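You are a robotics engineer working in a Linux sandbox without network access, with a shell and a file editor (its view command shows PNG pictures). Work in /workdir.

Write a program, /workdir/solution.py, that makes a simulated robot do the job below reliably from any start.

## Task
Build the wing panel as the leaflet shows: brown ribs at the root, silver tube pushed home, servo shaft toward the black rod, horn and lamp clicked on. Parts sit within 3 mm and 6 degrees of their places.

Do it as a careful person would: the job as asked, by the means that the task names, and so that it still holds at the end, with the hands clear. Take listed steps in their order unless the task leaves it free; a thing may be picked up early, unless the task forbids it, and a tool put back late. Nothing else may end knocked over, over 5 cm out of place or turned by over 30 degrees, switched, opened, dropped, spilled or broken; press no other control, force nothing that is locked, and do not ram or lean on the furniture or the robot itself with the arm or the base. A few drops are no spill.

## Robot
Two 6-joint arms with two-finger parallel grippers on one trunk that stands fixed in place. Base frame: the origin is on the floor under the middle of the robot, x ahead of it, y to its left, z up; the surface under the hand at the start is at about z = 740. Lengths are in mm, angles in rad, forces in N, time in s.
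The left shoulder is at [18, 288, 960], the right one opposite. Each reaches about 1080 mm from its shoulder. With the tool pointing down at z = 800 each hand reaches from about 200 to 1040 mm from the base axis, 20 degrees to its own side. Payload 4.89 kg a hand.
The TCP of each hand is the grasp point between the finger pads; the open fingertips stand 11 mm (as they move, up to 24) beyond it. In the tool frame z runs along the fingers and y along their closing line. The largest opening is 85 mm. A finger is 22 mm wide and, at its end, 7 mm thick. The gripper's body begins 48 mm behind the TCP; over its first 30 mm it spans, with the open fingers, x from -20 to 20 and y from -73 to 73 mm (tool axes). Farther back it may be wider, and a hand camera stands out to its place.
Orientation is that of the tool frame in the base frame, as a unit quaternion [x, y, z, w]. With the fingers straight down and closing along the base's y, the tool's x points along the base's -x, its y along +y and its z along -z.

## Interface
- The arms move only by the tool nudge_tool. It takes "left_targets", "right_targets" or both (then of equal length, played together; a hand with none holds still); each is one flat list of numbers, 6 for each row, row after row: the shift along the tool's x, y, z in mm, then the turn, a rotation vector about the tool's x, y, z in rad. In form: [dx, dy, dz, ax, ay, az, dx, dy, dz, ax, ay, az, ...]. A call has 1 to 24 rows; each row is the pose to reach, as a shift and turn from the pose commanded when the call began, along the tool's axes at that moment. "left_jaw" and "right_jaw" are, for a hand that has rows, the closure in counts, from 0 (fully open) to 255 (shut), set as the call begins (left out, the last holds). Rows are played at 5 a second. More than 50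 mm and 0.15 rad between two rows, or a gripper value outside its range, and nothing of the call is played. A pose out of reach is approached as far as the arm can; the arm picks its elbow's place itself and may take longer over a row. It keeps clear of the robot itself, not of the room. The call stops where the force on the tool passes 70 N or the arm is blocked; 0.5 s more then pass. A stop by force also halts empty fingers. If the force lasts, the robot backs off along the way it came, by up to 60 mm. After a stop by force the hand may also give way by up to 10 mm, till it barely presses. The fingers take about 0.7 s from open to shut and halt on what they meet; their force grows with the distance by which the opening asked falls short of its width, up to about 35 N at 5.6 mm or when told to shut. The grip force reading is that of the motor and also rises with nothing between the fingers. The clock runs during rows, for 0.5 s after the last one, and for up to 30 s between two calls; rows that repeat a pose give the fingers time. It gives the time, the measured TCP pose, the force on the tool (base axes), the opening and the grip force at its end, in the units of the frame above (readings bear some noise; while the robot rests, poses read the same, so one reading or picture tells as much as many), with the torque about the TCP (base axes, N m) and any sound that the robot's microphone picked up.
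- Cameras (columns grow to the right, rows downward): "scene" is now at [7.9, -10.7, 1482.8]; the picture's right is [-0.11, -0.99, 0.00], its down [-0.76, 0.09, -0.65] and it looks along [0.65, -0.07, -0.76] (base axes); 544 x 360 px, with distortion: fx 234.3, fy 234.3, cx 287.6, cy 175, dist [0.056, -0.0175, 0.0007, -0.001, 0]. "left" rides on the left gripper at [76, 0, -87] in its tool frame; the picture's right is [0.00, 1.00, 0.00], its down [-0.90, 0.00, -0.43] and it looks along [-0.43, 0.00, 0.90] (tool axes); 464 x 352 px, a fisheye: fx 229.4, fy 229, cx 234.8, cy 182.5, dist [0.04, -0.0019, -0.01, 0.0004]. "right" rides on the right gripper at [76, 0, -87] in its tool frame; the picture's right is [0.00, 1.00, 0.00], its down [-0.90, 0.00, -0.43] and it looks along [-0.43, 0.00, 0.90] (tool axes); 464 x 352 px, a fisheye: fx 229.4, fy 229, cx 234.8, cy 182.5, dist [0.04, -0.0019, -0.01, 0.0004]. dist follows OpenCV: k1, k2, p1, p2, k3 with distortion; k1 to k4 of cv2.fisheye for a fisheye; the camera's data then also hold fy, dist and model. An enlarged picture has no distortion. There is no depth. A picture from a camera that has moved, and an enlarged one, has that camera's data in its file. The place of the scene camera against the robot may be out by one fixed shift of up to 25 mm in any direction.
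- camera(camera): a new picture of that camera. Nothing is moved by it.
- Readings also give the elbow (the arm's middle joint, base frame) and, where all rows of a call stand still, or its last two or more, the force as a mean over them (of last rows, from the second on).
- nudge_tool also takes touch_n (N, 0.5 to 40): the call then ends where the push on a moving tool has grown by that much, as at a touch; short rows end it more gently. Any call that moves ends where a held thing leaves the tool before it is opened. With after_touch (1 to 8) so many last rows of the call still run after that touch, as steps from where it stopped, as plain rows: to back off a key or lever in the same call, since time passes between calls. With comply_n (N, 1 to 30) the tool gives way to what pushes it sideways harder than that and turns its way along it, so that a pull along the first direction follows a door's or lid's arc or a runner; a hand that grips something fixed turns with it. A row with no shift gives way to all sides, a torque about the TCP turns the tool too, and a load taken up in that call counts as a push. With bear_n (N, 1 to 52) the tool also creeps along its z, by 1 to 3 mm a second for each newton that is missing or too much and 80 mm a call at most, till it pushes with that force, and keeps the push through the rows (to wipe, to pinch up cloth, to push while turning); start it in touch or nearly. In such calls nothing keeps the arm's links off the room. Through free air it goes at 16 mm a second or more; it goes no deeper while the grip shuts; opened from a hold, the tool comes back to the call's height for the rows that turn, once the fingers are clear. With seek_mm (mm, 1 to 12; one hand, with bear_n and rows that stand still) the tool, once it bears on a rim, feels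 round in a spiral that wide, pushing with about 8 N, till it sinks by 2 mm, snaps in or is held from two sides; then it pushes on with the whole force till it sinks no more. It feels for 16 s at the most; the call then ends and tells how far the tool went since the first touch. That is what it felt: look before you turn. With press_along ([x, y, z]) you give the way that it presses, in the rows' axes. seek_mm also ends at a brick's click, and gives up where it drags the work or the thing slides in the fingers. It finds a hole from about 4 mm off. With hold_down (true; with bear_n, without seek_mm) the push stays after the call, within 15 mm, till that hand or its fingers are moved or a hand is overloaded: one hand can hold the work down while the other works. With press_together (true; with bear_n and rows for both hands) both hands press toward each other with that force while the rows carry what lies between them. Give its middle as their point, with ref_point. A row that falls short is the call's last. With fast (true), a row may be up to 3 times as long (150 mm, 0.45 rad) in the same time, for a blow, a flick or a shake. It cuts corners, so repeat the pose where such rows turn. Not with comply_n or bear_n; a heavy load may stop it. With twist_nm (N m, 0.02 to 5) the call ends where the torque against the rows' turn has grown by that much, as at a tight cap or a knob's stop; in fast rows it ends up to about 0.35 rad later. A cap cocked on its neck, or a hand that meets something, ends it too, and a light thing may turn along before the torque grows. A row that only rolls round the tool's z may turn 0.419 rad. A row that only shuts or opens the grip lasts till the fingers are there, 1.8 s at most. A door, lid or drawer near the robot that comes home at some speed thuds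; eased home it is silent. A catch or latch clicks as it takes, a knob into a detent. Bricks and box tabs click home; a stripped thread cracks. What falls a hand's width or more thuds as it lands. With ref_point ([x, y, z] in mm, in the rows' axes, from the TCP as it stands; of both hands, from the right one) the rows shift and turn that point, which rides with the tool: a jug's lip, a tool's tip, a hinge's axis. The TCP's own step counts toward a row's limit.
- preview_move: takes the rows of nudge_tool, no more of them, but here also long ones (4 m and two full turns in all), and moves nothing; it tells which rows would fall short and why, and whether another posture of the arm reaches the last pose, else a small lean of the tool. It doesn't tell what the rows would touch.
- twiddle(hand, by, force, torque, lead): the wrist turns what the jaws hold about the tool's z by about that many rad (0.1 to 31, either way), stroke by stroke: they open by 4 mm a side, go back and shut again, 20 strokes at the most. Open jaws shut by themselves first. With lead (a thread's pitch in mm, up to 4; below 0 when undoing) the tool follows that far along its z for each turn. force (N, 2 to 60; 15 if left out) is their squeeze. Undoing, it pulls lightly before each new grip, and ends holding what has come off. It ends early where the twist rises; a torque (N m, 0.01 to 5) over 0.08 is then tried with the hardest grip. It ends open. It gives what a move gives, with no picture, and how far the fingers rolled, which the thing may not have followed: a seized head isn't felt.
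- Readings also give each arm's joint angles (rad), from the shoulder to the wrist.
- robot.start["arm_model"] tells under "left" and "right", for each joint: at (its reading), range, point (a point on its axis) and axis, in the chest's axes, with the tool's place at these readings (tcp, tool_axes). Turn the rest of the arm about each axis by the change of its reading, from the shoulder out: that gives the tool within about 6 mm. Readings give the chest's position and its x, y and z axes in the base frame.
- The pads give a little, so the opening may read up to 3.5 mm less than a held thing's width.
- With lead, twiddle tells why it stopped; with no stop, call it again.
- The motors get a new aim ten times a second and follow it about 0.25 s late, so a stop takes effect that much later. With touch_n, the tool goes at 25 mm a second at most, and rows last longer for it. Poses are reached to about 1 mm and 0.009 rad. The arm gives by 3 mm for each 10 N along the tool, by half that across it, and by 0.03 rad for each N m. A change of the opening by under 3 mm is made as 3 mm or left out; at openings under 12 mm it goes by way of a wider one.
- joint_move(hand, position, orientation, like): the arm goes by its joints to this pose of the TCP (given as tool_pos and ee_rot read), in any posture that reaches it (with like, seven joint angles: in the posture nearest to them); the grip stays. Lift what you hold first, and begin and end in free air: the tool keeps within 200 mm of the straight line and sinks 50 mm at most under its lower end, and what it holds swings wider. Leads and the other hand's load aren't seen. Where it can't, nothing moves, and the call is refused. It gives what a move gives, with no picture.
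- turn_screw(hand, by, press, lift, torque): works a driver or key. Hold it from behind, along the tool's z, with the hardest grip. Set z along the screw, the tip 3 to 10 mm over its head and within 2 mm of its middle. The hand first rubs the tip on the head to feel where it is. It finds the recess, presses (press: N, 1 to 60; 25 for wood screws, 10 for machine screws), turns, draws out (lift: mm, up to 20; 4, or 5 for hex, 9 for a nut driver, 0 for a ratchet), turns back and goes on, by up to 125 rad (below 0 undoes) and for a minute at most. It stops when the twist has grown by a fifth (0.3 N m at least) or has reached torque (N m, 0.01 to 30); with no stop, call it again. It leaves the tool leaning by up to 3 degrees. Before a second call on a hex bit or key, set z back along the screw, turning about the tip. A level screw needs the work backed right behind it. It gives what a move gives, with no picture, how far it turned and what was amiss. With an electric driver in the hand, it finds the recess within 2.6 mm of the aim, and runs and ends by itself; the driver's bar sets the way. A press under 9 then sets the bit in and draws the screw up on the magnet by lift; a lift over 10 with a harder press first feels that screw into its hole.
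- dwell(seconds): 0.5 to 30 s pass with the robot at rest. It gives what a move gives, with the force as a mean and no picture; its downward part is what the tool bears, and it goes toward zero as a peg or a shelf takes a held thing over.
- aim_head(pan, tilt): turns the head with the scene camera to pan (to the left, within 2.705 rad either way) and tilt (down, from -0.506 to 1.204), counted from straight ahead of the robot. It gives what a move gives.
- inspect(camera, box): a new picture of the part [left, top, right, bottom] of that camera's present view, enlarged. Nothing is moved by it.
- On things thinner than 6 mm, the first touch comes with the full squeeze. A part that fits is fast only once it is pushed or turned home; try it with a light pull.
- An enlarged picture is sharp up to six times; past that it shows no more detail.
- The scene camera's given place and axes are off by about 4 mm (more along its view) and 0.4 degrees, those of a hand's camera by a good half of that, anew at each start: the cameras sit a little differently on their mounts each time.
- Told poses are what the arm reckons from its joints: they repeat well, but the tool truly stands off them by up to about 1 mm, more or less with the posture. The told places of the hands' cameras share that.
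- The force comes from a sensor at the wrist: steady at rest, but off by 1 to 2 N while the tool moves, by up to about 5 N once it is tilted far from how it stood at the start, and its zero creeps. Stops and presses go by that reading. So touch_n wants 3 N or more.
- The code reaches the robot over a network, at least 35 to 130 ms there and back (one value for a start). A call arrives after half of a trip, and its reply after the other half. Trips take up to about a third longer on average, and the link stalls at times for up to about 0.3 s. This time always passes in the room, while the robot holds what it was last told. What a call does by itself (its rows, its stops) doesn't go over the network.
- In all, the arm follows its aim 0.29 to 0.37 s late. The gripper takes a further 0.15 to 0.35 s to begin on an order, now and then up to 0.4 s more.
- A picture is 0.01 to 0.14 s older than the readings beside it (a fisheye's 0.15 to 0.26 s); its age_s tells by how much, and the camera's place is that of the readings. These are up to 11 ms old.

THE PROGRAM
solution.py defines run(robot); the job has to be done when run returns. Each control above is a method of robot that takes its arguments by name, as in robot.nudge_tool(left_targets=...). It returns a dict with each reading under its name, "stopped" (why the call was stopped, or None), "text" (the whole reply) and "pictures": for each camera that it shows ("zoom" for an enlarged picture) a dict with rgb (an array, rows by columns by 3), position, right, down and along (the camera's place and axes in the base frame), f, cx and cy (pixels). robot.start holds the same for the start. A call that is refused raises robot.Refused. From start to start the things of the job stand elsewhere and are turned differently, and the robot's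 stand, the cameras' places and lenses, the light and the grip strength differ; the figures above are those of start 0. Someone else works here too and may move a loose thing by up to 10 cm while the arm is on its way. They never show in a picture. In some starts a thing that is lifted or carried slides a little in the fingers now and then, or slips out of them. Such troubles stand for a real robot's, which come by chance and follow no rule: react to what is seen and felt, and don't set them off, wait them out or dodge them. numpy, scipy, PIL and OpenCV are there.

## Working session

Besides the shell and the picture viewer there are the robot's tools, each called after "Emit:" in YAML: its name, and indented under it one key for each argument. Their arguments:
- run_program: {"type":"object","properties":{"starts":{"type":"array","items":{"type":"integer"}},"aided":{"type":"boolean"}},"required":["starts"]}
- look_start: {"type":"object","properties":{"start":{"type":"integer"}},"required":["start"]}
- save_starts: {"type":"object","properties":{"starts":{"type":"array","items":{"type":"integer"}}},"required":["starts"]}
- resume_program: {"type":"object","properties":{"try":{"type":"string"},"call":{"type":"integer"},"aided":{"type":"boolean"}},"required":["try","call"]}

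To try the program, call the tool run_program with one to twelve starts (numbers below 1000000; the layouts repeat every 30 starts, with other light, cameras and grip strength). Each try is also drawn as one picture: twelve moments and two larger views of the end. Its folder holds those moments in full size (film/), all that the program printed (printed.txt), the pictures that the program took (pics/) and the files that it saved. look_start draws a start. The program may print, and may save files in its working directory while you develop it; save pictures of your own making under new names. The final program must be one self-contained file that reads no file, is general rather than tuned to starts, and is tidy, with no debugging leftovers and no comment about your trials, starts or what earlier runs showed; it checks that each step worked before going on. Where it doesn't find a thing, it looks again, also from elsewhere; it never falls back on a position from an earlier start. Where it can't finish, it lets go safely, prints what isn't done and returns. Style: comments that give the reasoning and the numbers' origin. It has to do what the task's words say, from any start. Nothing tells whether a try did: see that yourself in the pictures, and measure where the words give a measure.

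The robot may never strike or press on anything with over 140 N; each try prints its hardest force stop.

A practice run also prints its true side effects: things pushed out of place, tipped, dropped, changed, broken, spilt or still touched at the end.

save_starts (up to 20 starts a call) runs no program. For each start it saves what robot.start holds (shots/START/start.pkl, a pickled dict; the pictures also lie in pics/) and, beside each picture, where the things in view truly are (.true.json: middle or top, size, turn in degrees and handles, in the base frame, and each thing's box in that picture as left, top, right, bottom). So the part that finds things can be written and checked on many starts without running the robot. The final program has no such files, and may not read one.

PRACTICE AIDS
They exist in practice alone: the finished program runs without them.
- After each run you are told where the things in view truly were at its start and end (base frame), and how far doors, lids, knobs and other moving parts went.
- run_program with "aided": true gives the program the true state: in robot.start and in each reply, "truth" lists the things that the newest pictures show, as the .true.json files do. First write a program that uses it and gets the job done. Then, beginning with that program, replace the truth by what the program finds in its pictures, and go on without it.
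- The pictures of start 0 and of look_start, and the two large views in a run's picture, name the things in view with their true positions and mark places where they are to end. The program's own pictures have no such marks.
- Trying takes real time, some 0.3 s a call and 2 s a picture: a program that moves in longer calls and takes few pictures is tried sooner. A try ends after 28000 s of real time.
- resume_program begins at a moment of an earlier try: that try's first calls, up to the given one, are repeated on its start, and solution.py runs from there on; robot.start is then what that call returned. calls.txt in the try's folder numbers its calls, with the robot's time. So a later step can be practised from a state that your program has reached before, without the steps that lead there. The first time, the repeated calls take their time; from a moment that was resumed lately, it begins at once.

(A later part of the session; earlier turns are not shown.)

```bash
cd /workdir && cat dev/src/60_build.py
```

```text
# ---------------------------------------------------------------------------------------------- building

@dataclass
class Seat:
    """A place of the wing and the kind of part that belongs there."""
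    name: str
    kind: Kind
    pose: np.ndarray        # in the frame of the base
    entry: float            # mm from where the part may first touch to home
    base: 'Seat' = None     # the seat of the part that it goes on; None for the jig
    clicks: bool = False
    slack: float = 1.8      # mm from home within which a touch is taken for the seat's end
    beyond: float = 3.5     # mm past home that the hand aims at, to be sure of that touch
    way: tuple = (0, 0, 1)  # out of the seat
    part: Thing = None

    @property
    def target(self):
        return (self.base.part.pose if self.base else np.eye(4)) @ self.pose


def leaflet_steps():
    """The seats in the leaflet's order."""
    spanwise = math.pi / 2
    tip = Seat('wing tip', WING_TIP, frame(25, TIP_SLOT, BED), 9.4)
    mount = Seat('servo mount', SERVO_MOUNT, frame(30, -215, 45.6), 12.4)
    servo = Seat('servo', AILERON_SERVO, frame(z=-6.2), 18.6, mount)
    return [Seat('lower spar', SPRUCE_SPAR, frame(0, -164, BED, spanwise), 7.3),
            *(Seat(f'rib {number}', BROWN_RIB if number <= 3 else BALSA_RIB, frame(25, y, BED), 9.4)
              for number, y in enumerate(SLOTS, 1)),
            tip,
            Seat('front top spar', SPRUCE_SPAR, frame(0, -163.6, 52, spanwise), 6),
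            Seat('rear top spar', SPRUCE_SPAR, frame(60, -163.6, 44.3, spanwise), 7),
            Seat('trailing edge', EDGE_STRIP, frame(122.6, -157, BED, -spanwise), 7),
            Seat('black rod', CARBON_ROD, frame(-46, -163.6, 45.2, spanwise), 7.5),
            # The tube passes the three brown ribs and ends at the fourth rib. It is aimed half a mm short of that,
            # since a push would tilt the rib and work the top spars along. It is lined up with its tip over the mat.
            Seat('silver tube', SILVER_TUBE, frame(22, -40, 40, spanwise), 160, way=(0, 1, 0), slack=5, beyond=0),
            mount, servo,
            Seat('lamp', RED_LAMP, frame(-0.8, 2, 28.1), 6.1, tip, True, 3.2),
            Seat('horn', SERVO_HORN, frame(SHAFT, 0, 29.6), 4.8, servo, True, 3.2)]


TOP_SPARS = Shape([box((-5, 5), (-339, 11), (52, 58)), box((55, 65), (-339, 11), (44.3, 50.3))])
RUBS = ((0, 0), (1, 0), (-1, 0), (0, 1), (0, -1), (2, 0), (-2, 0))     # mm; the seats are tightest along x


class Builder(Planner):
    def __init__(self, robot):
        super().__init__(robot)
        self.seats = leaflet_steps()

    def arms_for(self, part):
        """The left arm reaches the whole jig with ease, so it comes first unless the part lies to the right of it."""
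        return self.arms if part.pose[1, 3] > -330 else self.arms[::-1]

    def sight(self, part, target, arms, loyalty):
        """Looks at the part from where a hand will take it; gives that hand, or None if the part isn't there."""
        shape, pictures = part.shape, []
        take = self.choose_take(part, target, arms)
        if take:
            arm, opening, views = take.arm, take.opening, [self.standoff(take, 60)]
        else:
            arm, opening = arms[0], 40
            views = [frame(*carry(part.pose, shape.middle)[:2], shape.top(part.pose) + 70) @ DOWN]
        if shape.radius > 100:
            # Only an end shows how a long part lies lengthwise.
            along = (inv(part.pose) @ views[0])[0, 3]
            views.insert(0, shifted(views[0], part.pose[:3, 0] * (math.copysign(shape.high[0] - 35, along) - along)))
        for view in views:
            self.travel(arm, arm.pulled_in(view), opening)
            pictures.append(arm.look(around(shape, part.pose, 20)))
        _, pose = self.matcher(part, pictures).recognise(part.pose, loyalty)
        seen = min(self.matcher(part, [picture]).support(pose) for picture in pictures)
        log('   sight', untwist(inv(part.pose) @ pose) * DEG, round(seen, 2))  #DEV
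        show('sight', pictures, [(shape, pose, self.blockers(part))], part.kind.colour, part.pose, loyalty)  #DEV
        if seen < SEEN:
            part.lose(part.pose)
            return None
        part.pose = pose
        return arm

    def find(self, part, target):
        """Goes from guess to guess until a hand sees the part; gives that hand."""
        # From above, a rib or the trailing edge hardly shows which way round it is; the head saw that from the side.
        if part.pose is not None:
            loyalty = 0.3 if part.shape in (RIB, STRIP) or slant(part.pose) > 0.1 else 0.04
            if arm := self.sight(part, target, self.arms_for(part), loyalty):
                return arm
        for part.pose in self.guesses(part):
            if arm := self.sight(part, target, self.arms_for(part), 0.3):
                return arm
        raise Trouble(f'the {part.kind.name} was not found')

    def grasp(self, part, hold):
        """Goes in from the standoff and closes the fingers on the part."""
        arm, tool = hold.arm, hold.tool
        log('   grasp', arm.name, carry(hold.grip.tool, hold.grip.contact[:3, 3]), 'dir', hold.grip.tool[:3, 2], 'w', round(hold.grip.width, 1), 'lean', round(slant(tool @ DOWN), 2), 'roll', round(arm.posture(tool).roll, 2), 'cost', round(hold.cost, 1), 'call', self.link.robot.n)  #DEV
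        arm.feel(tool, 5, 4)
        miss = untwist(inv(tool) @ arm.tool)
        if norm(miss[:3]) > 2.4:
            self.failed_grips.append(tool[:3, 3])
            raise Trouble(f'the fingers met something on their way to the {part.kind.name}')
        arm.set_fingers(0)
        log('   closed', arm.width, 'miss', miss * DEG, 'force', arm.reading('wrist_force'))  #DEV
        if not max(1.5, hold.grip.width - 4.5) < arm.width < hold.grip.width + 2:
            arm.set_fingers(hold.opening)
            self.failed_grips.append(tool[:3, 3])
            part.lose(part.pose)
            raise Trouble(f'the fingers did not close on the {part.kind.name}')
        # The fingers centre and align the part; only along their faces does it keep the offset that it had.
        arm.held, arm.grip = part, replace(hold.grip, tool=hold.grip.tool @ twist(miss * (1, 0, 1, 0, 1, 0)))
        part.pose = arm.load

    def release(self, hold):
        """Opens the fingers and backs them away."""
        arm = hold.arm
        arm.held.pose, arm.held = arm.load, None
        arm.set_fingers(hold.opening)
        arm.back_off(50)

    def clear_out(self, arm):
        """Lifts the hand off the work; a tube that is part way in the wing is first drawn out along itself."""
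        if arm.held and arm.held.kind is SILVER_TUBE and any(
                TUBE.gap(rib.shape, inv(arm.load) @ rib.pose, 1) < 0 or rib.shape.hides(
                    carry(inv(rib.pose) @ arm.load, [(-92, 0, 4)]), carry(inv(rib.pose) @ arm.load, (92, 0, 4)), -1)[0]
                for rib in self.others(arm.held) if rib.placed and rib.kind is BROWN_RIB):
            depth = SLOTS[0] + 20 - carry(arm.load, TUBE.corners)[:, 1].min()
            outward = arm.load[:3, 0] * np.sign(arm.load[1, 0])
            arm.feel(shifted(arm.tool, outward * depth), 8, 4)
        if arm.tool[2, 3] < 100:
            arm.move(arm.pulled_in(raised(arm.tool, 25)))

    def drag(self, part):
        """Draws the part to a freer place under a light push of the shut fingers."""
        push = self.drag_way(part)
        if push is None:
            part.snags += 1
            raise Trouble(f'the fingers cannot get at the {part.kind.name}')
        arm, tool, way = push
        log('   drag', arm.name, tool[:3, 3], way, 'call', self.link.robot.n)  #DEV
        self.travel(arm, raised(tool, max(12, part.shape.top(part.pose) + 30 - tool[2, 3])), 0)
        arm.feel(raised(tool, -4), 3, 2)
        part.lose(shifted(part.pose, way))
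        poses = arm.path(arm.tool, shifted(arm.tool, way), 6)
        arm.follow(poses[:1] + poses, bear_n=5)
        log('   dragged', (arm.tool - tool)[:3, 3], arm.reading('wrist_force'), self.link.reply['stopped'])  #DEV

    def hand_over(self, giver, hold):
        """Takes the part to the meeting place, where the other hand looks at it and takes it over."""
        part, taker = giver.held, hold.arm
        self.travel(giver, hold.pose @ giver.grip.tool, room=15)
        part.pose = hold.pose
        try:
            self.travel(taker, hold.backed(130), hold.opening)
            taker.move(hold.backed(60))
            giver.move(hold.pose @ giver.grip.tool)
            pictures = [camera.look(around(part.shape, part.pose, 15)) for camera in (taker, giver, self.head)]
            for picture in pictures:
                picture.blockers = [giver.body, taker.body]
            matcher = self.matcher(part, pictures).about(giver.grip.tool @ giver.grip.contact)
            seen, hold.pose = matcher.confirm(part.pose, (2, 2, 2, 0.03, 0.03, 0.02), (7, 4, 5, 0.1, 0.2, 0.05))
            log('   meeting', untwist(inv(part.pose) @ hold.pose) * DEG, round(seen, 2))  #DEV
            if seen < 0.2:
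                raise Trouble(f'the {part.kind.name} is not seen in the fingers')
            taker.move(hold.backed(45))
            self.grasp(part, hold)
            self.release(Hold(giver, giver.grip, hold.pose))
        finally:
            idle = giver if taker.held else taker
            idle.back_off(90)
            self.park(idle)

    def lay_down(self, arm, target=None):
        """Lays the held part on a free place, if it can be in a way that helps toward the target."""
        part = arm.held
        take = Hold(arm, arm.grip, arm.load)
        hold = self.stopover(part, take, target) or self.stopover(part, take)
        if hold:
            log('   lay down', untwist(hold.pose) * DEG, 'call', self.link.robot.n)  #DEV
            self.travel(arm, raised(hold.tool, 25))
        # With no such place, it is set down where it is.
        arm.feel(hold.tool if hold else raised(arm.tool, -part.shape.bottom(arm.load)), 4, 2.5)
        self.release(hold or take)
        part.lose(part.pose)

    def pictures_of(self, arm, part, target, near):
        """Pictures of a part at its seat, anchored to the jig by a wide one that takes in the near points."""
        pictures = [arm.look(near)]
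        if part.shape.radius < 50:
            pictures.append(arm.look(np.vstack([around(part.shape, pose, 10) for pose in (part.pose, target)])))
        elif part.kind is SILVER_TUBE:
            pictures.append(arm.look(around(TUBE, part.pose, 5)))
        self.anchor(arm, pictures)
        if part.shape.radius > 50:
            pictures.append(self.head.look(around(part.shape, part.pose, 20)))
            pictures[-1].blockers.append(arm.body)
            self.anchor(self.head, pictures[-1:])
        return pictures

    def measure(self, arm, seat):
        """Sees how the held part sits in the fingers and where its seat is, both in the same pictures."""
        part, shape, colour = arm.held, arm.held.shape, arm.held.kind.colour
        part.pose = arm.load
        near = carry(arm.tool, box((-15, 110), (-60, 60), (20, 50)))
        if part.kind is SILVER_TUBE:
            near = box((-30, 80), (-10, 60), (BED, 55))
        pictures = self.pictures_of(arm, part, seat.target, near)
        if shape.radius < 50:
            pictures = pictures[1:]
        # A part can slide along the fingers' faces and pivot between them; the thin trailing edge can also roll.
        matcher = Matcher(pictures, shape, 'pale' if colour == 'white' else colour, self.blockers(part),
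                          arm.grip.tool @ arm.grip.contact)
        spread = (7 * (not shape.slender), 0, 5, 0.12 * (part.kind is EDGE_STRIP), min(0.25, 22 / shape.radius), 0)
        seen, pose = matcher.confirm(part.pose, (0.7, 0.4, 0.3, 0.005, 0.005, 0.01), spread)
        if shape.slender:
            pose = self.matcher(part, pictures[-1:]).lengthwise(pose)
        log('   held', untwist(inv(part.pose) @ pose) * DEG, round(seen, 2), 'jig', untwist(arm.jig)[:3], 'call', self.link.robot.n)  #DEV
        if seen < 0.2:
            raise Trouble(f'the {part.kind.name} is not seen in the fingers')
        part.pose, arm.grip = pose, replace(arm.grip, tool=inv(pose) @ arm.tool)
        if seat.base:
            base = seat.base.part
            before = base.pose  #DEV
            base.pose = self.matcher(base, pictures).refine(base.pose, (1, 1, 0.2, 0.01, 0.01, 0.03))
            log('   base', untwist(inv(before) @ base.pose) * DEG)  #DEV
            show('base', pictures, [(base.shape, base.pose, self.blockers(base))])  #DEV
        elif seat.kind is SERVO_MOUNT:
            spars = [thing for thing in self.things if thing.kind is SPRUCE_SPAR]
            shift = Matcher(pictures, TOP_SPARS, 'spruce', self.blockers(*spars)).refine(
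                np.eye(4), (1, 1e-3, 1e-3, 1e-5, 1e-5, 1e-5))
            log('   spars', untwist(shift))  #DEV
            seat.pose = frame(30 + shift[0, 3] - seat.pose[0, 3]) @ seat.pose

    def put(self, seat, hold):
        """Lowers the held part into its seat, or slides the tube in, and lets go."""
        arm, part, way = hold.arm, hold.arm.held, np.array(seat.way, float)
        likeness, is_tube = inv(seat.target) @ hold.pose, seat.kind is SILVER_TUBE
        sideways = np.array([[1.0, 0, 0], np.cross(way, (1, 0, 0))])

        def tool_at(distance, shift=(0, 0)):
            return shifted(seat.target @ likeness @ arm.grip.tool, way * distance + shift @ sideways)

        def short():
            return (arm.tool - tool_at(0))[:3, 3] @ way

        def line_up(hover):
            """Measures and corrects until that changes little; gives the shift that is still called for."""
            for gap in (hover, 7, 7, 7):
                before = tool_at(seat.entry + gap)
                arm.move(before)
                self.measure(arm, seat)
                change = untwist(inv(before) @ tool_at(seat.entry + gap))
                if gap == 7 and norm(change[:3]) + part.shape.radius * norm(change[3:]) < 2.5:
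                    break
            arm.move(tool_at(seat.entry + 3))
            # The arm shifts by whole mm, and turns by steps of 0.01 rad, which tells at the far end of the tube.
            lead = (-TUBE.high[0], 0, 4) if is_tube else part.shape.middle
            return np.round(sideways @ (carry(seat.target @ likeness, lead) - carry(arm.load, lead)))

        def goes_home(aim, rubs):
            """Where it jams, the part is rubbed sideways under a light push.

            A rib is easily pushed over, so the tube creeps, and is drawn back before each new aim."""
            for rub in rubs:
                if any(rub):
                    arm.move(tool_at(short() + (3 if is_tube else -1), aim + rub))
                arm.feel(tool_at(-seat.beyond, aim + rub), *((4, 0.7) if is_tube else (5, 1.5)))
                log('   feel', aim + rub, untwist(inv(seat.target @ likeness) @ arm.load) * DEG, arm.reading('wrist_force'), self.link.reply['stopped'])  #DEV
                if short() < seat.slack:
                    return not seat.clicks or self.click(arm, tool_at(-12, rub))
            # That near home the part is in its guides; whether it sits right shows once the fingers are off it.
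            return len(rubs) > 1 and short() < 4 and not seat.clicks

        # A long part that has pivoted in the fingers hangs much lower at one end.
        hover = 22 if part.shape.slender else 7
        self.travel(arm, tool_at(seat.entry + hover + 6), room=hover + 1)
        for rubs in (RUBS[:1], RUBS, RUBS):
            if goes_home(line_up(hover), rubs):
                self.release(hold)
                part.pose = seat.target
                return
            arm.move(shifted(arm.tool, way * (seat.entry + hover - short())))
        raise Trouble(f'the {seat.name} does not go home')

    def click(self, arm, beyond):
        """Presses toward a pose beyond the seat, harder each time, until the part is heard to snap on."""
        self.link.heard = ''
        for force in (12, 18, 24, 30):
            arm.feel(beyond, force, 1.5)
            log('   press', force, arm.tool[:3, 3] - beyond[:3, 3] - 12 * UP, arm.reading('wrist_force'), self.link.heard)  #DEV
            if 'snap' in self.link.heard or 'click' in self.link.heard:
                return True
        return False

    def inspect(self, arm, part):
        """Sees how a part sits that has just been put in its seat."""
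        tilt, target = min(0.15, 6 / part.shape.radius), part.pose
        pictures = self.pictures_of(arm, part, target, carry(arm.tool, box((-30, 110), (-60, 60), (70, 100))))
        seen, pose = self.matcher(part, pictures).confirm(target, (1, 1, 0.2, 0.005, 0.005, tilt / 8),
                                                          (6 * (not part.shape.slender), 4, 6, 0.03, tilt, tilt))
        if part.shape.slender:
            pose = self.matcher(part, pictures[-1:]).lengthwise(pose)
        log('   placed', untwist(inv(target) @ pose) * DEG, round(seen, 2))  #DEV
        part.pose = pose
        if seen < SEEN:
            part.lose(target)

    @staticmethod
    def at_home(part, seat):
        """Whether no corner of the part is more than the task's 3 mm from its place."""
        return part.pose is not None and any(
            norm(carry(part.pose @ likeness, part.shape.corners) - carry(seat.target, part.shape.corners), axis=1).max() < 3
            for likeness in part.kind.likenesses)

    def fetch(self, part, seat):
        """Finds and takes the part; gives the arm that holds it, or None if it needed no taking or only a drag."""
        arm = self.find(part, seat.target)
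        if self.at_home(part, seat) and not seat.clicks:
            seat.part = part
            return None
        take = self.choose_take(part, seat.target, [arm])
        if take is None and self.choose_take(part, seat.target, [self.partner(arm)]):
            arm = self.sight(part, seat.target, [self.partner(arm)], 0.3)
            take = arm and self.choose_take(part, seat.target, [arm])
        if take:
            self.travel(arm, self.standoff(take, 15), take.opening, 5)
            self.grasp(part, take)
            self.clear_out(arm)
            return arm
        if arm:
            self.drag(part)
        return None

    def deliver(self, arm, seat):
        """Takes the held part to its seat, or else one step nearer to that."""
        part = arm.held
        take = Hold(arm, arm.grip, arm.load)
        hold = self.seating(part, take, seat.target)
        if hold is None and part.shape.radius > 50:
            if meeting := self.handover(part, take, self.seatings(part, seat.target)):
                self.hand_over(arm, meeting)
                arm = meeting.arm
                hold = self.seating(part, replace(meeting, grip=arm.grip), seat.target)
        if hold is None:
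            self.lay_down(arm, seat.target)
            return
        self.put(seat, hold)
        if not seat.clicks:
            self.inspect(arm, part)
        if self.at_home(part, seat):
            seat.part = part

    def free_hands(self):
        for arm in self.arms:
            self.clear_out(arm)
            if arm.held:
                self.lay_down(arm)

    def fit(self, seat):
        """Gets a part into the seat, with as many new beginnings as slips and moved parts call for."""
        loose = [thing for thing in self.things if thing.kind is seat.kind and not thing.placed]
        loose.sort(key=lambda thing: FREE if thing.pose is None else norm((thing.pose - seat.target)[:3, 3]))
        for attempt in range(10):
            try:
                if attempt:
                    self.free_hands()
                # A part that is hemmed in may come free as the others of its kind are used.
                if arm := self.fetch(min(loose, key=lambda thing: thing.snags), seat):
                    self.deliver(arm, seat)
            except Trouble as trouble:
                print(f'{seat.name}: {trouble}')
            if seat.part:
                seat.part.placed = True
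                return
        raise Trouble(f'the {seat.name} could not be fitted')

    def prepare(self):
        self.find_jig()
        self.survey()
        for thing in self.things:  #DEV
            log(thing.kind.name if thing.kind else '-', None if thing.pose is None else (untwist(thing.pose) * DEG)[[0, 1, 5]].round(), end='; ')  #DEV
        for arm in self.arms:
            self.calibrate(arm)

    def build(self):
        for seat in self.seats:
            if seat.part is None:
                log('==', seat.name, 'call', self.link.robot.n, 't', self.link.reply['clock']); snapshot(self)  #DEV
                self.fit(seat)

    def finish(self):
        """Leaves the hands empty and clear of the work, and tells what is not done."""
        try:
            self.free_hands()
            for arm in self.arms:
                self.park(arm)
        except Trouble as trouble:
            print(trouble)
        missing = [seat.name for seat in self.seats if seat.part is None]
        print(f'Not done: {", ".join(missing)}.' if missing else 'The wing panel is built.')


def run(robot):
    builder = Builder(robot)
    try:
        builder.prepare()
        builder.build()
    except Trouble as trouble:
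        print(trouble)
    finally:
        builder.finish()
```

```bash
cd /workdir && cat dev/src/50_job.py dev/src/55_plan.py
```

```text
# ------------------------------------------------------------------------------------------------- bench

WORK_AREA = ((-290, 320), (-800, 480))      # where the kit may lie, round the jig


def around(shape, pose, margin):
    """The corners of a box round the posed shape, to aim a camera at."""
    return carry(pose, box(*zip(shape.low - margin, shape.high + margin)))


@dataclass(eq=False)
class Thing:
    shape: Shape
    pose: np.ndarray = None     # None while nobody knows where it is
    kind: Kind = None           # None for what is not a part of the wing
    placed: bool = False
    trace: np.ndarray = None    # where it was last, before it went missing
    snags: int = 0              # how often there was no way to take it

    def lose(self, trace):
        self.pose, self.trace = None, trace


class Bench:
    """The robot's knowledge of what lies where on the table."""

    def __init__(self, robot):
        self.link = Link(robot)
        self.head = Head(self.link)
        self.arms = self.left, self.right = Arm(self.link, 'left'), Arm(self.link, 'right')
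        self.jig = Thing(JIG, np.eye(4))
        self.things = [self.jig]
        self.overview = None    # the latest panorama
        self.failed_grips = []  # places of the TCP at which taking a part went wrong

    def partner(self, arm):
        return self.left if arm is self.right else self.right

    def others(self, *but):
        return [thing for thing in self.things if thing.pose is not None and thing not in but]

    def blockers(self, *but):
        return [(thing.shape, thing.pose, 0.3) for thing in self.others(*but)]

    def matcher(self, part, pictures):
        return Matcher(pictures, part.shape, part.kind.colour, self.blockers(part))

    def room(self, shape, pose, *but, enough=12.0):
        """The least room between a posed shape and the table or anything on it."""
        room = min(enough, shape.bottom(pose))
        for thing in self.others(*but):
            room = thing.shape.gap(shape, inv(thing.pose) @ pose, room)
        return room

    def find_jig(self):
        """Finds the jig with the head and makes it the frame of all places."""
        for arm in self.arms:
            self.park(arm)
        for y in (0, 350, -350):
            self.head.aim((700, y, 0))
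            region = ((400, 1000), (y - 450, y + 450))
            wide = self.head.look(box(*region, (0,)))
            for guess in sightings(wide, COMBS, 'blue', region, most=2, swing=0.5):
                pose = self.fit_jig(self.head.look(around(JIG, guess, 30)), guess, 30)
                if pose is not None:
                    for camera in (self.head, *self.arms):
                        camera.jig = camera.jig @ pose
                    self.head.aim((-20, -160, 0))
                    return
        raise Trouble('the jig was not found')

    @staticmethod
    def fit_jig(picture, guess, doubt):
        """The jig's pose in a picture that shows most of it, if it is within the doubt of the guess."""
        x, y, _ = carry(guess, COMBS.middle)
        region = ((x - doubt, x + doubt), (y - doubt, y + doubt))
        combs, whole = Matcher([picture], COMBS, 'blue'), Matcher([picture], JIG, 'blue')
        for pose in sightings(picture, COMBS, 'blue', region, frame(yaw=untwist(guess)[5]), 1, 0.08):
            pose = combs.search(pose, (15, 15, 25, 0, 0, 0.03))
            pose = whole.refine(pose, (FREE, FREE, FREE, 0.002, 0.002, FREE), reaches=(4, 2, 1, 1))
            if combs.support(pose) > SEEN:
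                return pose
        return None

    def calibrate(self, arm):
        """Finds how the camera sits on the gripper and where this arm reckons the jig to be.

        Turning and leaning the hand between the views tells the two apart."""
        y = -170 + 100 * arm.side
        self.park(self.partner(arm))
        arm.move(frame(70, y, 250) @ DOWN, 20)
        pose = self.fit_jig(arm.look(around(JIG, np.eye(4), 40)), np.eye(4), 45)
        if pose is None:
            raise Trouble(f'the {arm.name} hand does not see the jig')
        arm.jig = arm.jig @ pose
        views = []
        for yaw, lean in ((-1.3, 0.1), (0, -0.35), (0, 0.3), (1.3, 0.1)):
            arm.move(arm.pulled_in(frame(20, y, 125, yaw) @ DOWN @ turn(y=lean) @ frame(x=-45)))
            picture = arm.look(box((-45, 125), (y - 85, y + 85), (BED,)))
            combs, whole = Matcher([picture], COMBS, 'blue'), Matcher([picture], JIG, 'blue')
            pose = combs.search(np.eye(4), (9, 9, 6, 0, 0, 0.012))
            pose = whole.refine(pose, (5, 5, 5, 0.01, 0.01, 0.01), reaches=(2, 1, 0.5, 0.5))
            if combs.support(pose) > SEEN:
                views.append((picture, Edges(picture, JIG, pose, most=60).points, pose))
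        if len(views) < 3:
            raise Trouble(f'the {arm.name} hand does not see the jig')

        def misfit(v):
            errors = [v / (20, 20, 20, 0.002, 0.002, 0.02, 3, 3, 3, 0.005, 0.005, 0.005)]
            for picture, points, pose in views:
                expected = picture.pose @ inv(twist(v[6:])) @ inv(picture.pose) @ twist(v[:6])
                error = (picture.pixels(points, expected) - picture.pixels(points, pose))
                errors.append((error / picture.scale(points)[:, None]).ravel() / 0.3)
            return np.concatenate(errors)

        solution = least_squares(misfit, np.zeros(12), x_scale=[1, 1, 1, 0.003, 0.003, 0.003] * 2).x
        arm.jig, arm.mount = arm.jig @ twist(solution[:6]), twist(solution[6:])

    def panorama(self):
        """The whole work area as the head sees it with both arms out of the way."""
        for arm in self.arms:
            self.park(arm)
        self.overview = self.head.panorama(box(*WORK_AREA, (0,)))
        self.anchor(self.head, [self.overview])
        self.overview.keep_to_table()
        return self.overview

    def anchor(self, camera, pictures):
        """Takes the error of the camera's told pose out, by what the first picture shows of the jig."""
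        middle = pictures[0].ground(np.array(pictures[0].rgb.shape[1::-1]) / 2, BED)[0].clip(JIG.low, JIG.high)
        matcher = Matcher(pictures[:1], JIG, 'blue', self.blockers(self.jig), frame(*middle))
        seen, pose = matcher.confirm(np.eye(4), (1, 1, 1, 1e-5, 1e-5, 0.004), (5, 5, 3, 0, 0, 0))
        if seen < 0.15:
            return
        camera.jig = camera.jig @ pose
        for picture in pictures:
            picture.pose = inv(pose) @ picture.pose
            picture.blockers = [(shape, inv(pose) @ where, margin) for shape, where, margin in picture.blockers]
        if camera in self.arms and camera.held:
            camera.held.pose = camera.load

    def survey(self):
        """Finds the leaflet, the rack and every part, each in what the ones before leave unexplained."""
        picture = self.panorama()

        def add(shape, pose, kind=None):
            self.things.append(Thing(shape, pose, kind))
            if pose is not None:
                picture.cover(shape, pose)
            return self.things[-1]

        def best(shape, colour, height):
            fits = [Matcher([picture], shape, colour, self.blockers()).recognise(guess, 0.03)
                    for guess in sightings(picture, shape, colour, WORK_AREA, frame(z=height), 3)]
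            fits = [(seen, pose) for seen, pose in fits if seen > 0.2 and self.room(shape, raised(pose, 1)) > -1]
            return max(fits, key=lambda fit: fit[0], default=(0, None))[1]

        picture.cover(JIG, np.eye(4))
        for foot in sightings(picture, LEAFLET_FOOT, 'paper', ((140, 420), (-500, 200)), most=1, swing=0.6):
            add(LEAFLET, Matcher([picture], LEAFLET, 'paper').search(foot, (25, 25, 0, 0, 0, 0.05)))
        rack = best(FULL_RACK, 'wood', 0)
        if rack is None:
            raise Trouble('the rack of ribs was not found')
        add(RACK, rack)
        paleness = [Matcher([picture], RIB, 'balsa').support(rack @ slot) for slot in RACK_SLOTS]
        for slot, rank in zip(RACK_SLOTS, np.argsort(np.argsort(paleness))):
            add(RIB, rack @ slot, BROWN_RIB if rank < 3 else BALSA_RIB)
        for kinds, tray in (((SPRUCE_SPAR,) * 3, SPAR_TRAY), ((EDGE_STRIP, CARBON_ROD, SILVER_TUBE), LONG_TRAY)):
            parts = [add(kind.shape, best(kind.shape, kind.colour, kind.shelf), kind) for kind in kinds]
            if all(part.pose is not None for part in parts):
                # The tray lies under the middle of its parts; the trailing edge shows which way round.
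                x, y, _ = np.mean([part.pose[:3, 3] for part in parts], axis=0)
                add(tray, frame(x, y, 0, untwist(parts[0].pose)[5]))
        for kind in (WING_TIP, SERVO_MOUNT, RED_LAMP, SERVO_HORN, AILERON_SERVO):
            add(kind.shape, best(kind.shape, kind.colour, 0), kind)

    def centre_tray(self, part):
        """A part lies midway on its tray, so it tells where the tray's bars are, better than the survey did."""
        for tray in self.others():
            x, y, z = (inv(tray.pose) @ part.pose)[:3, 3]
            if tray.shape is LONG_TRAY and abs(x) < 15 and abs(y) < 50 and abs(z - TRAY_HEIGHT) < 2:
                tray.pose = tray.pose @ frame(x)

    def spots(self, part):
        """Where to look for a missing part, in two rounds. First come the patches of its colour in the overview that
        nothing explains, the nearer to its trace and to its size the sooner, and the trace; then the whole table."""
        trace = np.zeros(3) if part.trace is None else carry(part.trace, part.shape.middle) * (1, 1, 0)
        patches = cv2.morphologyEx((self.overview.evidence > 0.4).astype(np.uint8), cv2.MORPH_OPEN, np.ones((3, 3)))
        count, groups = cv2.connectedComponents(cv2.dilate(patches, np.ones((15, 15))))
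        outline = norm(part.shape.skin[1], axis=1).sum() / 4
        found = []
        for group in range(1, count):
            pixels = np.argwhere((groups == group) & (patches > 0))[:, ::-1]
            spot = self.overview.ground(pixels.mean(0), 15)[0]
            share = len(pixels) / self.overview.scale(spot) ** 2 / outline
            if share > 0.08:
                found.append((abs(math.log(share)) + norm(spot - trace) / 150, spot))
        log('   spots', [(round(c, 1), s[:2].round()) for c, s in sorted(found, key=lambda patch: patch[0])[:6]])  #DEV
        sweep = product(*(np.linspace(low + 90, high - 90, round((high - low) / 200)) for low, high in WORK_AREA), (0,))
        return ([*(spot for _, spot in sorted(found, key=lambda patch: patch[0])[:3]), trace],
                sorted(map(np.array, sweep), key=lambda spot: norm(spot - trace)))

    def examine(self, part, spot):
        """(support, pose) of a missing part near the spot, from the head's overview and two views of a hand."""
        colour, size = part.kind.colour, min(part.shape.radius, 110)
        arm = self.left if spot[1] > -300 else self.right
        pictures = [self.overview]
        for y in (-65, 65):
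            # From here the spot lies midway between the fingers and the edge of the picture.
            tool = arm.pulled_in(frame(spot[0] + 35, spot[1] + y, 95 + 0.8 * size) @ DOWN)
            while self.room(gripper(85), tool, part) < 12:
                tool = arm.pulled_in(raised(tool, 15))
            self.travel(arm, tool, 85)
            pictures.append(arm.look(spot * (1, 1, 0) + box(*[(-size - 45, size + 45)] * 2, (0, 40))))
            if y < 0:
                self.anchor(arm, pictures[-1:])
            pictures[-1].keep_to_table()
            pictures[-1].weigh(colour, self.blockers(part))
        seen, pose = self.matcher(part, pictures).discover(spot, part.kind.plain)
        log('   discover', spot.round(), round(seen, 2), None if pose is None else (carry(pose, part.shape.middle), pose[:3, 0], pose[:3, 2]), 'call', self.link.robot.n)  #DEV
        show('discover', pictures, [(part.shape, np.eye(4) if pose is None else pose, self.blockers(part))], colour, spot, self.left.jig)  #DEV
        return seen, pose

    def guesses(self, part):
        """Poses at which a missing part may be: a clear one at once, doubtful ones at the end of each round.

        Where the fingers have failed before, it may have been something else that was seen."""
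        self.panorama().weigh(part.kind.colour, self.blockers(part))
        for spots in self.spots(part):
            doubtful = []
            for spot in spots:
                seen, pose = self.examine(part, spot)
                seen -= seen and 0.07 * self.failures(carry(pose, part.shape.middle), 25)
                if seen > 0.45:
                    yield pose
                elif seen > 0.25:
                    doubtful.append((seen, pose))
            yield from (pose for _, pose in sorted(doubtful, key=lambda fit: -fit[0]))

    def failures(self, point, radius):
        return sum(norm(point - failed) < radius for failed in self.failed_grips)

    def park(self, arm):
        goal = inv(arm.jig) @ arm.parking
        if norm((arm.tool - goal)[:3, 3]) > 30:
            arm.move(arm.pulled_in(raised(arm.tool, max(0, 130 - arm.tool[2, 3]))))
            arm.move(goal)

    def travel(self, arm, goal, opening=None, room=10.0):
        """Takes the hand, and what it holds, up, across and down to the goal, as low as keeps that room."""
        if not self.partner(arm).held:
            self.park(self.partner(arm))
        loads = [(gripper(round(max(arm.width, opening or 0))), np.eye(4))]
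        loads += [(arm.held.shape, inv(arm.grip.tool))] if arm.held else []
        start = arm.tool

        def clear(legs):
            poses = [pose for a, b in zip(legs, legs[1:]) for pose in [a] + arm.path(a, b, 20)]
            return all(arm.posture(pose).spare > 0 and self.room(shape, pose @ offset, arm.held, enough=room) >= room
                       for pose in poses for shape, offset in loads)

        for height, detour in product(range(80, 280, 15), (False, True)):
            ends = [arm.pulled_in(raised(pose, max(0, height - pose[2, 3]))) for pose in (start, goal)]
            # The detour keeps to the front of the table, where a long part can turn clear of the leaflet.
            legs = [ends[0], *(frame(min(0, -50 - pose[0, 3])) @ pose for pose in ends if detour), ends[1]]
            if clear(legs):
                break
        else:
            raise Trouble(f'there is no clear way for the {arm.name} arm')
        if norm(legs[0] - start) > 2:
            arm.move(legs[0])
        arm.resync()
        for before, pose in zip(legs, (*legs[1:], goal)):
            if norm(pose - before) > 0.01 or opening:
                arm.move(pose, opening)


# ---------------------------------------------------------------------------------------------- planning

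STEEPEST = 0.97     # the greatest lean of the tool; beyond it the gripper's body comes down to the table
PLAYS = (10, 6)     # mm by which the fingers open wider than a part: as a rule, and where it is cramped


@dataclass
class Hold:
    """An arm with its grip on a part."""
    arm: Arm
    grip: Grip
    pose: np.ndarray    # the part's, turned to the likeness that the grip refers to
    cost: float = 0.0
    play: float = PLAYS[0]

    @property
    def tool(self):
        return self.pose @ self.grip.tool

    @property
    def opening(self):
        """Never under 12 mm, which the fingers reach only by way of a wider one."""
        return max(self.grip.width + self.play, 12.5)

    def backed(self, distance):
        return self.tool @ frame(z=-distance)


class Planner(Bench):
    """Works out how a part gets from where it lies to its target: at once, by way of the other hand, or by way of
    a better rest on the table."""

    def holds(self, part, pose, choices, arms):
        """The ways in which one of the arms can come in and hold the part at that pose, the best first."""
        queue = []
        for likeness, grip in product(part.kind.likenesses, choices):
            tool = pose @ likeness @ grip.tool
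            lean = slant(tool @ DOWN)
            if lean < STEEPEST and gripper(round(grip.width)).bottom(tool) > 0.4:
                for rank, arm in enumerate(arms):
                    if arm.reaches(tool) and arm.reaches(raised(tool, 45)):
                        cost = grip.cost + 4 * lean + arm.strain(tool) + 0.5 * rank + 2 * self.failures(tool[:3, 3], 4)
                        queue.append((cost, len(queue), False, Hold(arm, grip, pose @ likeness, cost)))
        # The room round the fingers is slow to work out, so it is done only as a hold comes to the top.
        heapq.heapify(queue)
        while queue:
            cost, number, checked, hold = heapq.heappop(queue)
            if checked:
                yield hold
                continue
            for rank, hold.play in enumerate(PLAYS):
                room = self.finger_room(part, hold)
                if room > 0.4:
                    hold.cost = cost + 3 - room + 1.5 * rank
                    heapq.heappush(queue, (hold.cost, number, True, hold))
                    break

    def finger_room(self, part, hold):
        """The least room, up to 3 mm, round the gripper as it comes in and closes."""
        fingers = gripper(round(hold.opening))
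        room = min(gripper(round(hold.grip.width)).bottom(hold.tool),
                   self.room(FOREARM_END, frame(*hold.arm.posture(hold.tool).forearm), enough=3))
        for tool in map(hold.backed, (0, 12, 30, 55)):
            if room > 0:
                room = part.shape.gap(fingers, inv(hold.pose) @ tool, room)
            if room > 0:
                room = self.room(fingers, tool, part, enough=room)
        return room

    def standoff(self, hold, least):
        """The tool's pose on its way in, at that distance or as much more as keeps it clear of all."""
        fingers = gripper(round(hold.opening))
        return next((tool for tool in map(hold.backed, range(least, 90, 5)) if self.room(fingers, tool) > 8),
                    hold.backed(max(least, 60)))

    def seating(self, part, take, target):
        """The hold with which the part, so taken, goes onto the target; or None."""
        return next(self.holds(part, target, [take.grip] * take.grip.fitting, [take.arm]), None)

    def handover(self, part, take, seatings):
        """The hold in mid-air with which the other hand takes the part over, for one of its seatings; or None."""
        giver, taker = take.arm, self.partner(take.arm)
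        for seating, likeness in product(seatings[taker], part.kind.likenesses):
            grip = replace(seating.grip, tool=likeness @ seating.grip.tool)
            tools = take.grip.tool, grip.tool
            # The wrists, 242 mm behind the TCPs, are bulky and need to be well apart.
            apart = carry(tools[0], (0, 0, -242)) - carry(tools[1], (0, 0, -242))
            hands = gripper(round(take.opening)), gripper(round(grip.width + PLAYS[0]))
            if norm(apart) < 280 or any(
                    hands[0].gap(hands[1], frame(z=first) @ inv(tools[0]) @ tools[1] @ frame(z=-second), 5) < 5
                    for first, second in ((0, 0), (0, 20), (0, 45), (20, 0), (45, 0))):
                continue
            # The tools meet in a V in front of the robot, each leaning to its own side.
            up = -unit(tools[0][:3, 2] + tools[1][:3, 2])
            leftward = unit(apart - up * (apart @ up)) * giver.side
            meeting = np.eye(4)
            meeting[:3, :3] = np.cross(leftward, up), leftward, up
            meeting = meeting @ frame(*-np.mean([carry(tool, (0, 0, 20)) for tool in tools], axis=0))
            for height, yaw in product((90, 130, 190), (0, -0.3, 0.3, -0.6, 0.6)):
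                pose = inv(taker.jig) @ frame(470, 0, TABLE + height, yaw) @ meeting
                if (all(arm.reaches(pose @ tool) and slant(pose @ tool @ DOWN) < 1.7
                        and self.room(hand, pose @ tool, part, enough=25) >= 25
                        and self.room(FOREARM_END, frame(*arm.posture(pose @ tool).forearm)) >= 12
                        for arm, tool, hand in zip((giver, taker), tools, hands))
                        and self.room(part.shape, pose, part, enough=30) >= 30):
                    return Hold(taker, grip, pose, seating.cost + abs(yaw))
        return None

    def seatings(self, part, target):
        return {arm: list(islice(self.holds(part, target, part.kind.fitting_grips, [arm]), 40)) for arm in self.arms}

    def free_places(self, part, rest, near):
        """Poses of the part, resting so, on bare mat; those near the point first."""
        footprint = carry(rest, part.shape.corners)
        footprint = box(*np.linspace(footprint.min(0) - 20, footprint.max(0) + 20, 7).T[:2], (0,))
        spots = sorted(box(*(range(low, high, 30) for low, high in WORK_AREA), (0,)), key=lambda spot: norm(spot - near))
        places = twist([(*spot, 0, 0, yaw) for spot in spots for yaw in ALL_ROUND[::3]])
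        bare = sample(self.overview.layers('mat'), self.overview.pixels(footprint, places))[..., 3].min(1) > 0.3
        return (place @ rest for place in places[bare] if self.room(part.shape, raised(place @ rest, 15), part) >= 12)

    def stopover(self, part, take, target=None):
        """The hold with which the part, so taken, is laid on a free place; or None.

        With a target, the part must lie more upright there, or else be fit to go straight to the target."""
        here = carry(take.pose, part.shape.middle)
        near = (here if target is None else (here + target[:3, 3]) / 2) * (1, 1, 0)
        for rest, likeness in product(part.kind.rests, part.kind.likenesses):
            if target is not None and slant(rest) > max(slant(take.pose) - 0.5, 0.01):
                continue
            # Where the fingers reach below the part, it is let fall the last few mm.
            tool = rest @ likeness @ take.grip.tool
            fall = max(0.0, 1.5 - gripper(round(take.grip.width)).bottom(tool))
            if slant(tool @ DOWN) > STEEPEST or fall > 11:
                continue
            for place in islice(self.free_places(part, rest, near), 60):
                hold = next(self.holds(part, raised(place, fall), [take.grip], [take.arm]), None)
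                if hold and (target is None or slant(rest) > 0.01 or self.direct(part, place, target, self.arms)):
                    return replace(hold, cost=hold.cost + fall / 3)
        return None

    @staticmethod
    def best_take(takes, onward):
        """The take for which the worse of it and of the step that follows is best; or None."""
        best, least = None, FREE
        for take in takes:
            if take.cost >= least:
                break
            step = onward(take)
            if step and max(take.cost, step.cost) < least:
                best, least = take, max(take.cost, step.cost)
        return best

    def direct(self, part, pose, target, arms):
        return self.best_take(self.holds(part, pose, part.kind.fitting_grips, arms),
                              lambda take: self.seating(part, take, target))

    def choose_take(self, part, target, arms):
        """The best way for one of the arms to take the part on its way to the target; or None."""
        self.centre_tray(part)
        take = self.direct(part, part.pose, target, arms)
        if take is None and part.shape.radius > 50:
            seatings = self.seatings(part, target)
            take = self.best_take(self.holds(part, part.pose, part.kind.grips, arms),
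                                  lambda take: self.handover(part, take, seatings))
        return take or self.best_take(self.holds(part, part.pose, part.kind.grips, arms),
                                      lambda take: self.stopover(part, take, target))

    def drag_way(self, part):
        """For a part that the fingers can't get round: the arm, the pose of its shut fingers on top of the part,
        and the shortest way along the table to where they can; or None."""
        shape, start, fingers = part.shape, part.pose, gripper(0)
        heading = math.atan2(start[1, 0], start[0, 0])
        squeeze = min(0.0, self.room(shape, raised(start, 1), part)) - 0.7
        points = carry(start, np.vstack([shape.skin[0], shape.points]))
        tools = []
        for share, yaw in product((0, -0.25, 0.25, -0.5, 0.5), ALL_ROUND[::6]):
            middle = carry(start, shape.balance[0] + (share * shape.high[0], 0, 0))
            top = points[norm((points - middle)[:, :2], axis=1) < 10, 2].max()
            tools.append(frame(*middle[:2], top + fingertip(0), heading + yaw) @ DOWN)
        for distance, angle in product((15, 30, 50, 80, 120), heading + ALL_ROUND[::2]):
            steps = np.outer(np.linspace(0, distance, 2 + distance // 8)[1:], (math.cos(angle), math.sin(angle), 0))
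            if any(self.room(shape, shifted(start, step + UP), part) < squeeze for step in steps):
                continue
            goal = shape.settle(shifted(start, steps[-1]))
            goal = goal if self.room(shape, raised(goal, 1), part) > 0 else shifted(start, steps[-1])
            pushes = ((arm, tool, steps[-1]) for tool, arm in product(tools, self.arms)
                      if all(arm.reaches(shifted(tool, step)) and self.room(fingers, shifted(tool, step), part) > 1.5
                             for step in (0 * UP, 30 * UP, *steps)))
            push = next(pushes, None)
            if push and any(take.cost < 7 for take in islice(self.holds(part, goal, part.kind.grips, self.arms), 1)):
                return push
        return None
```

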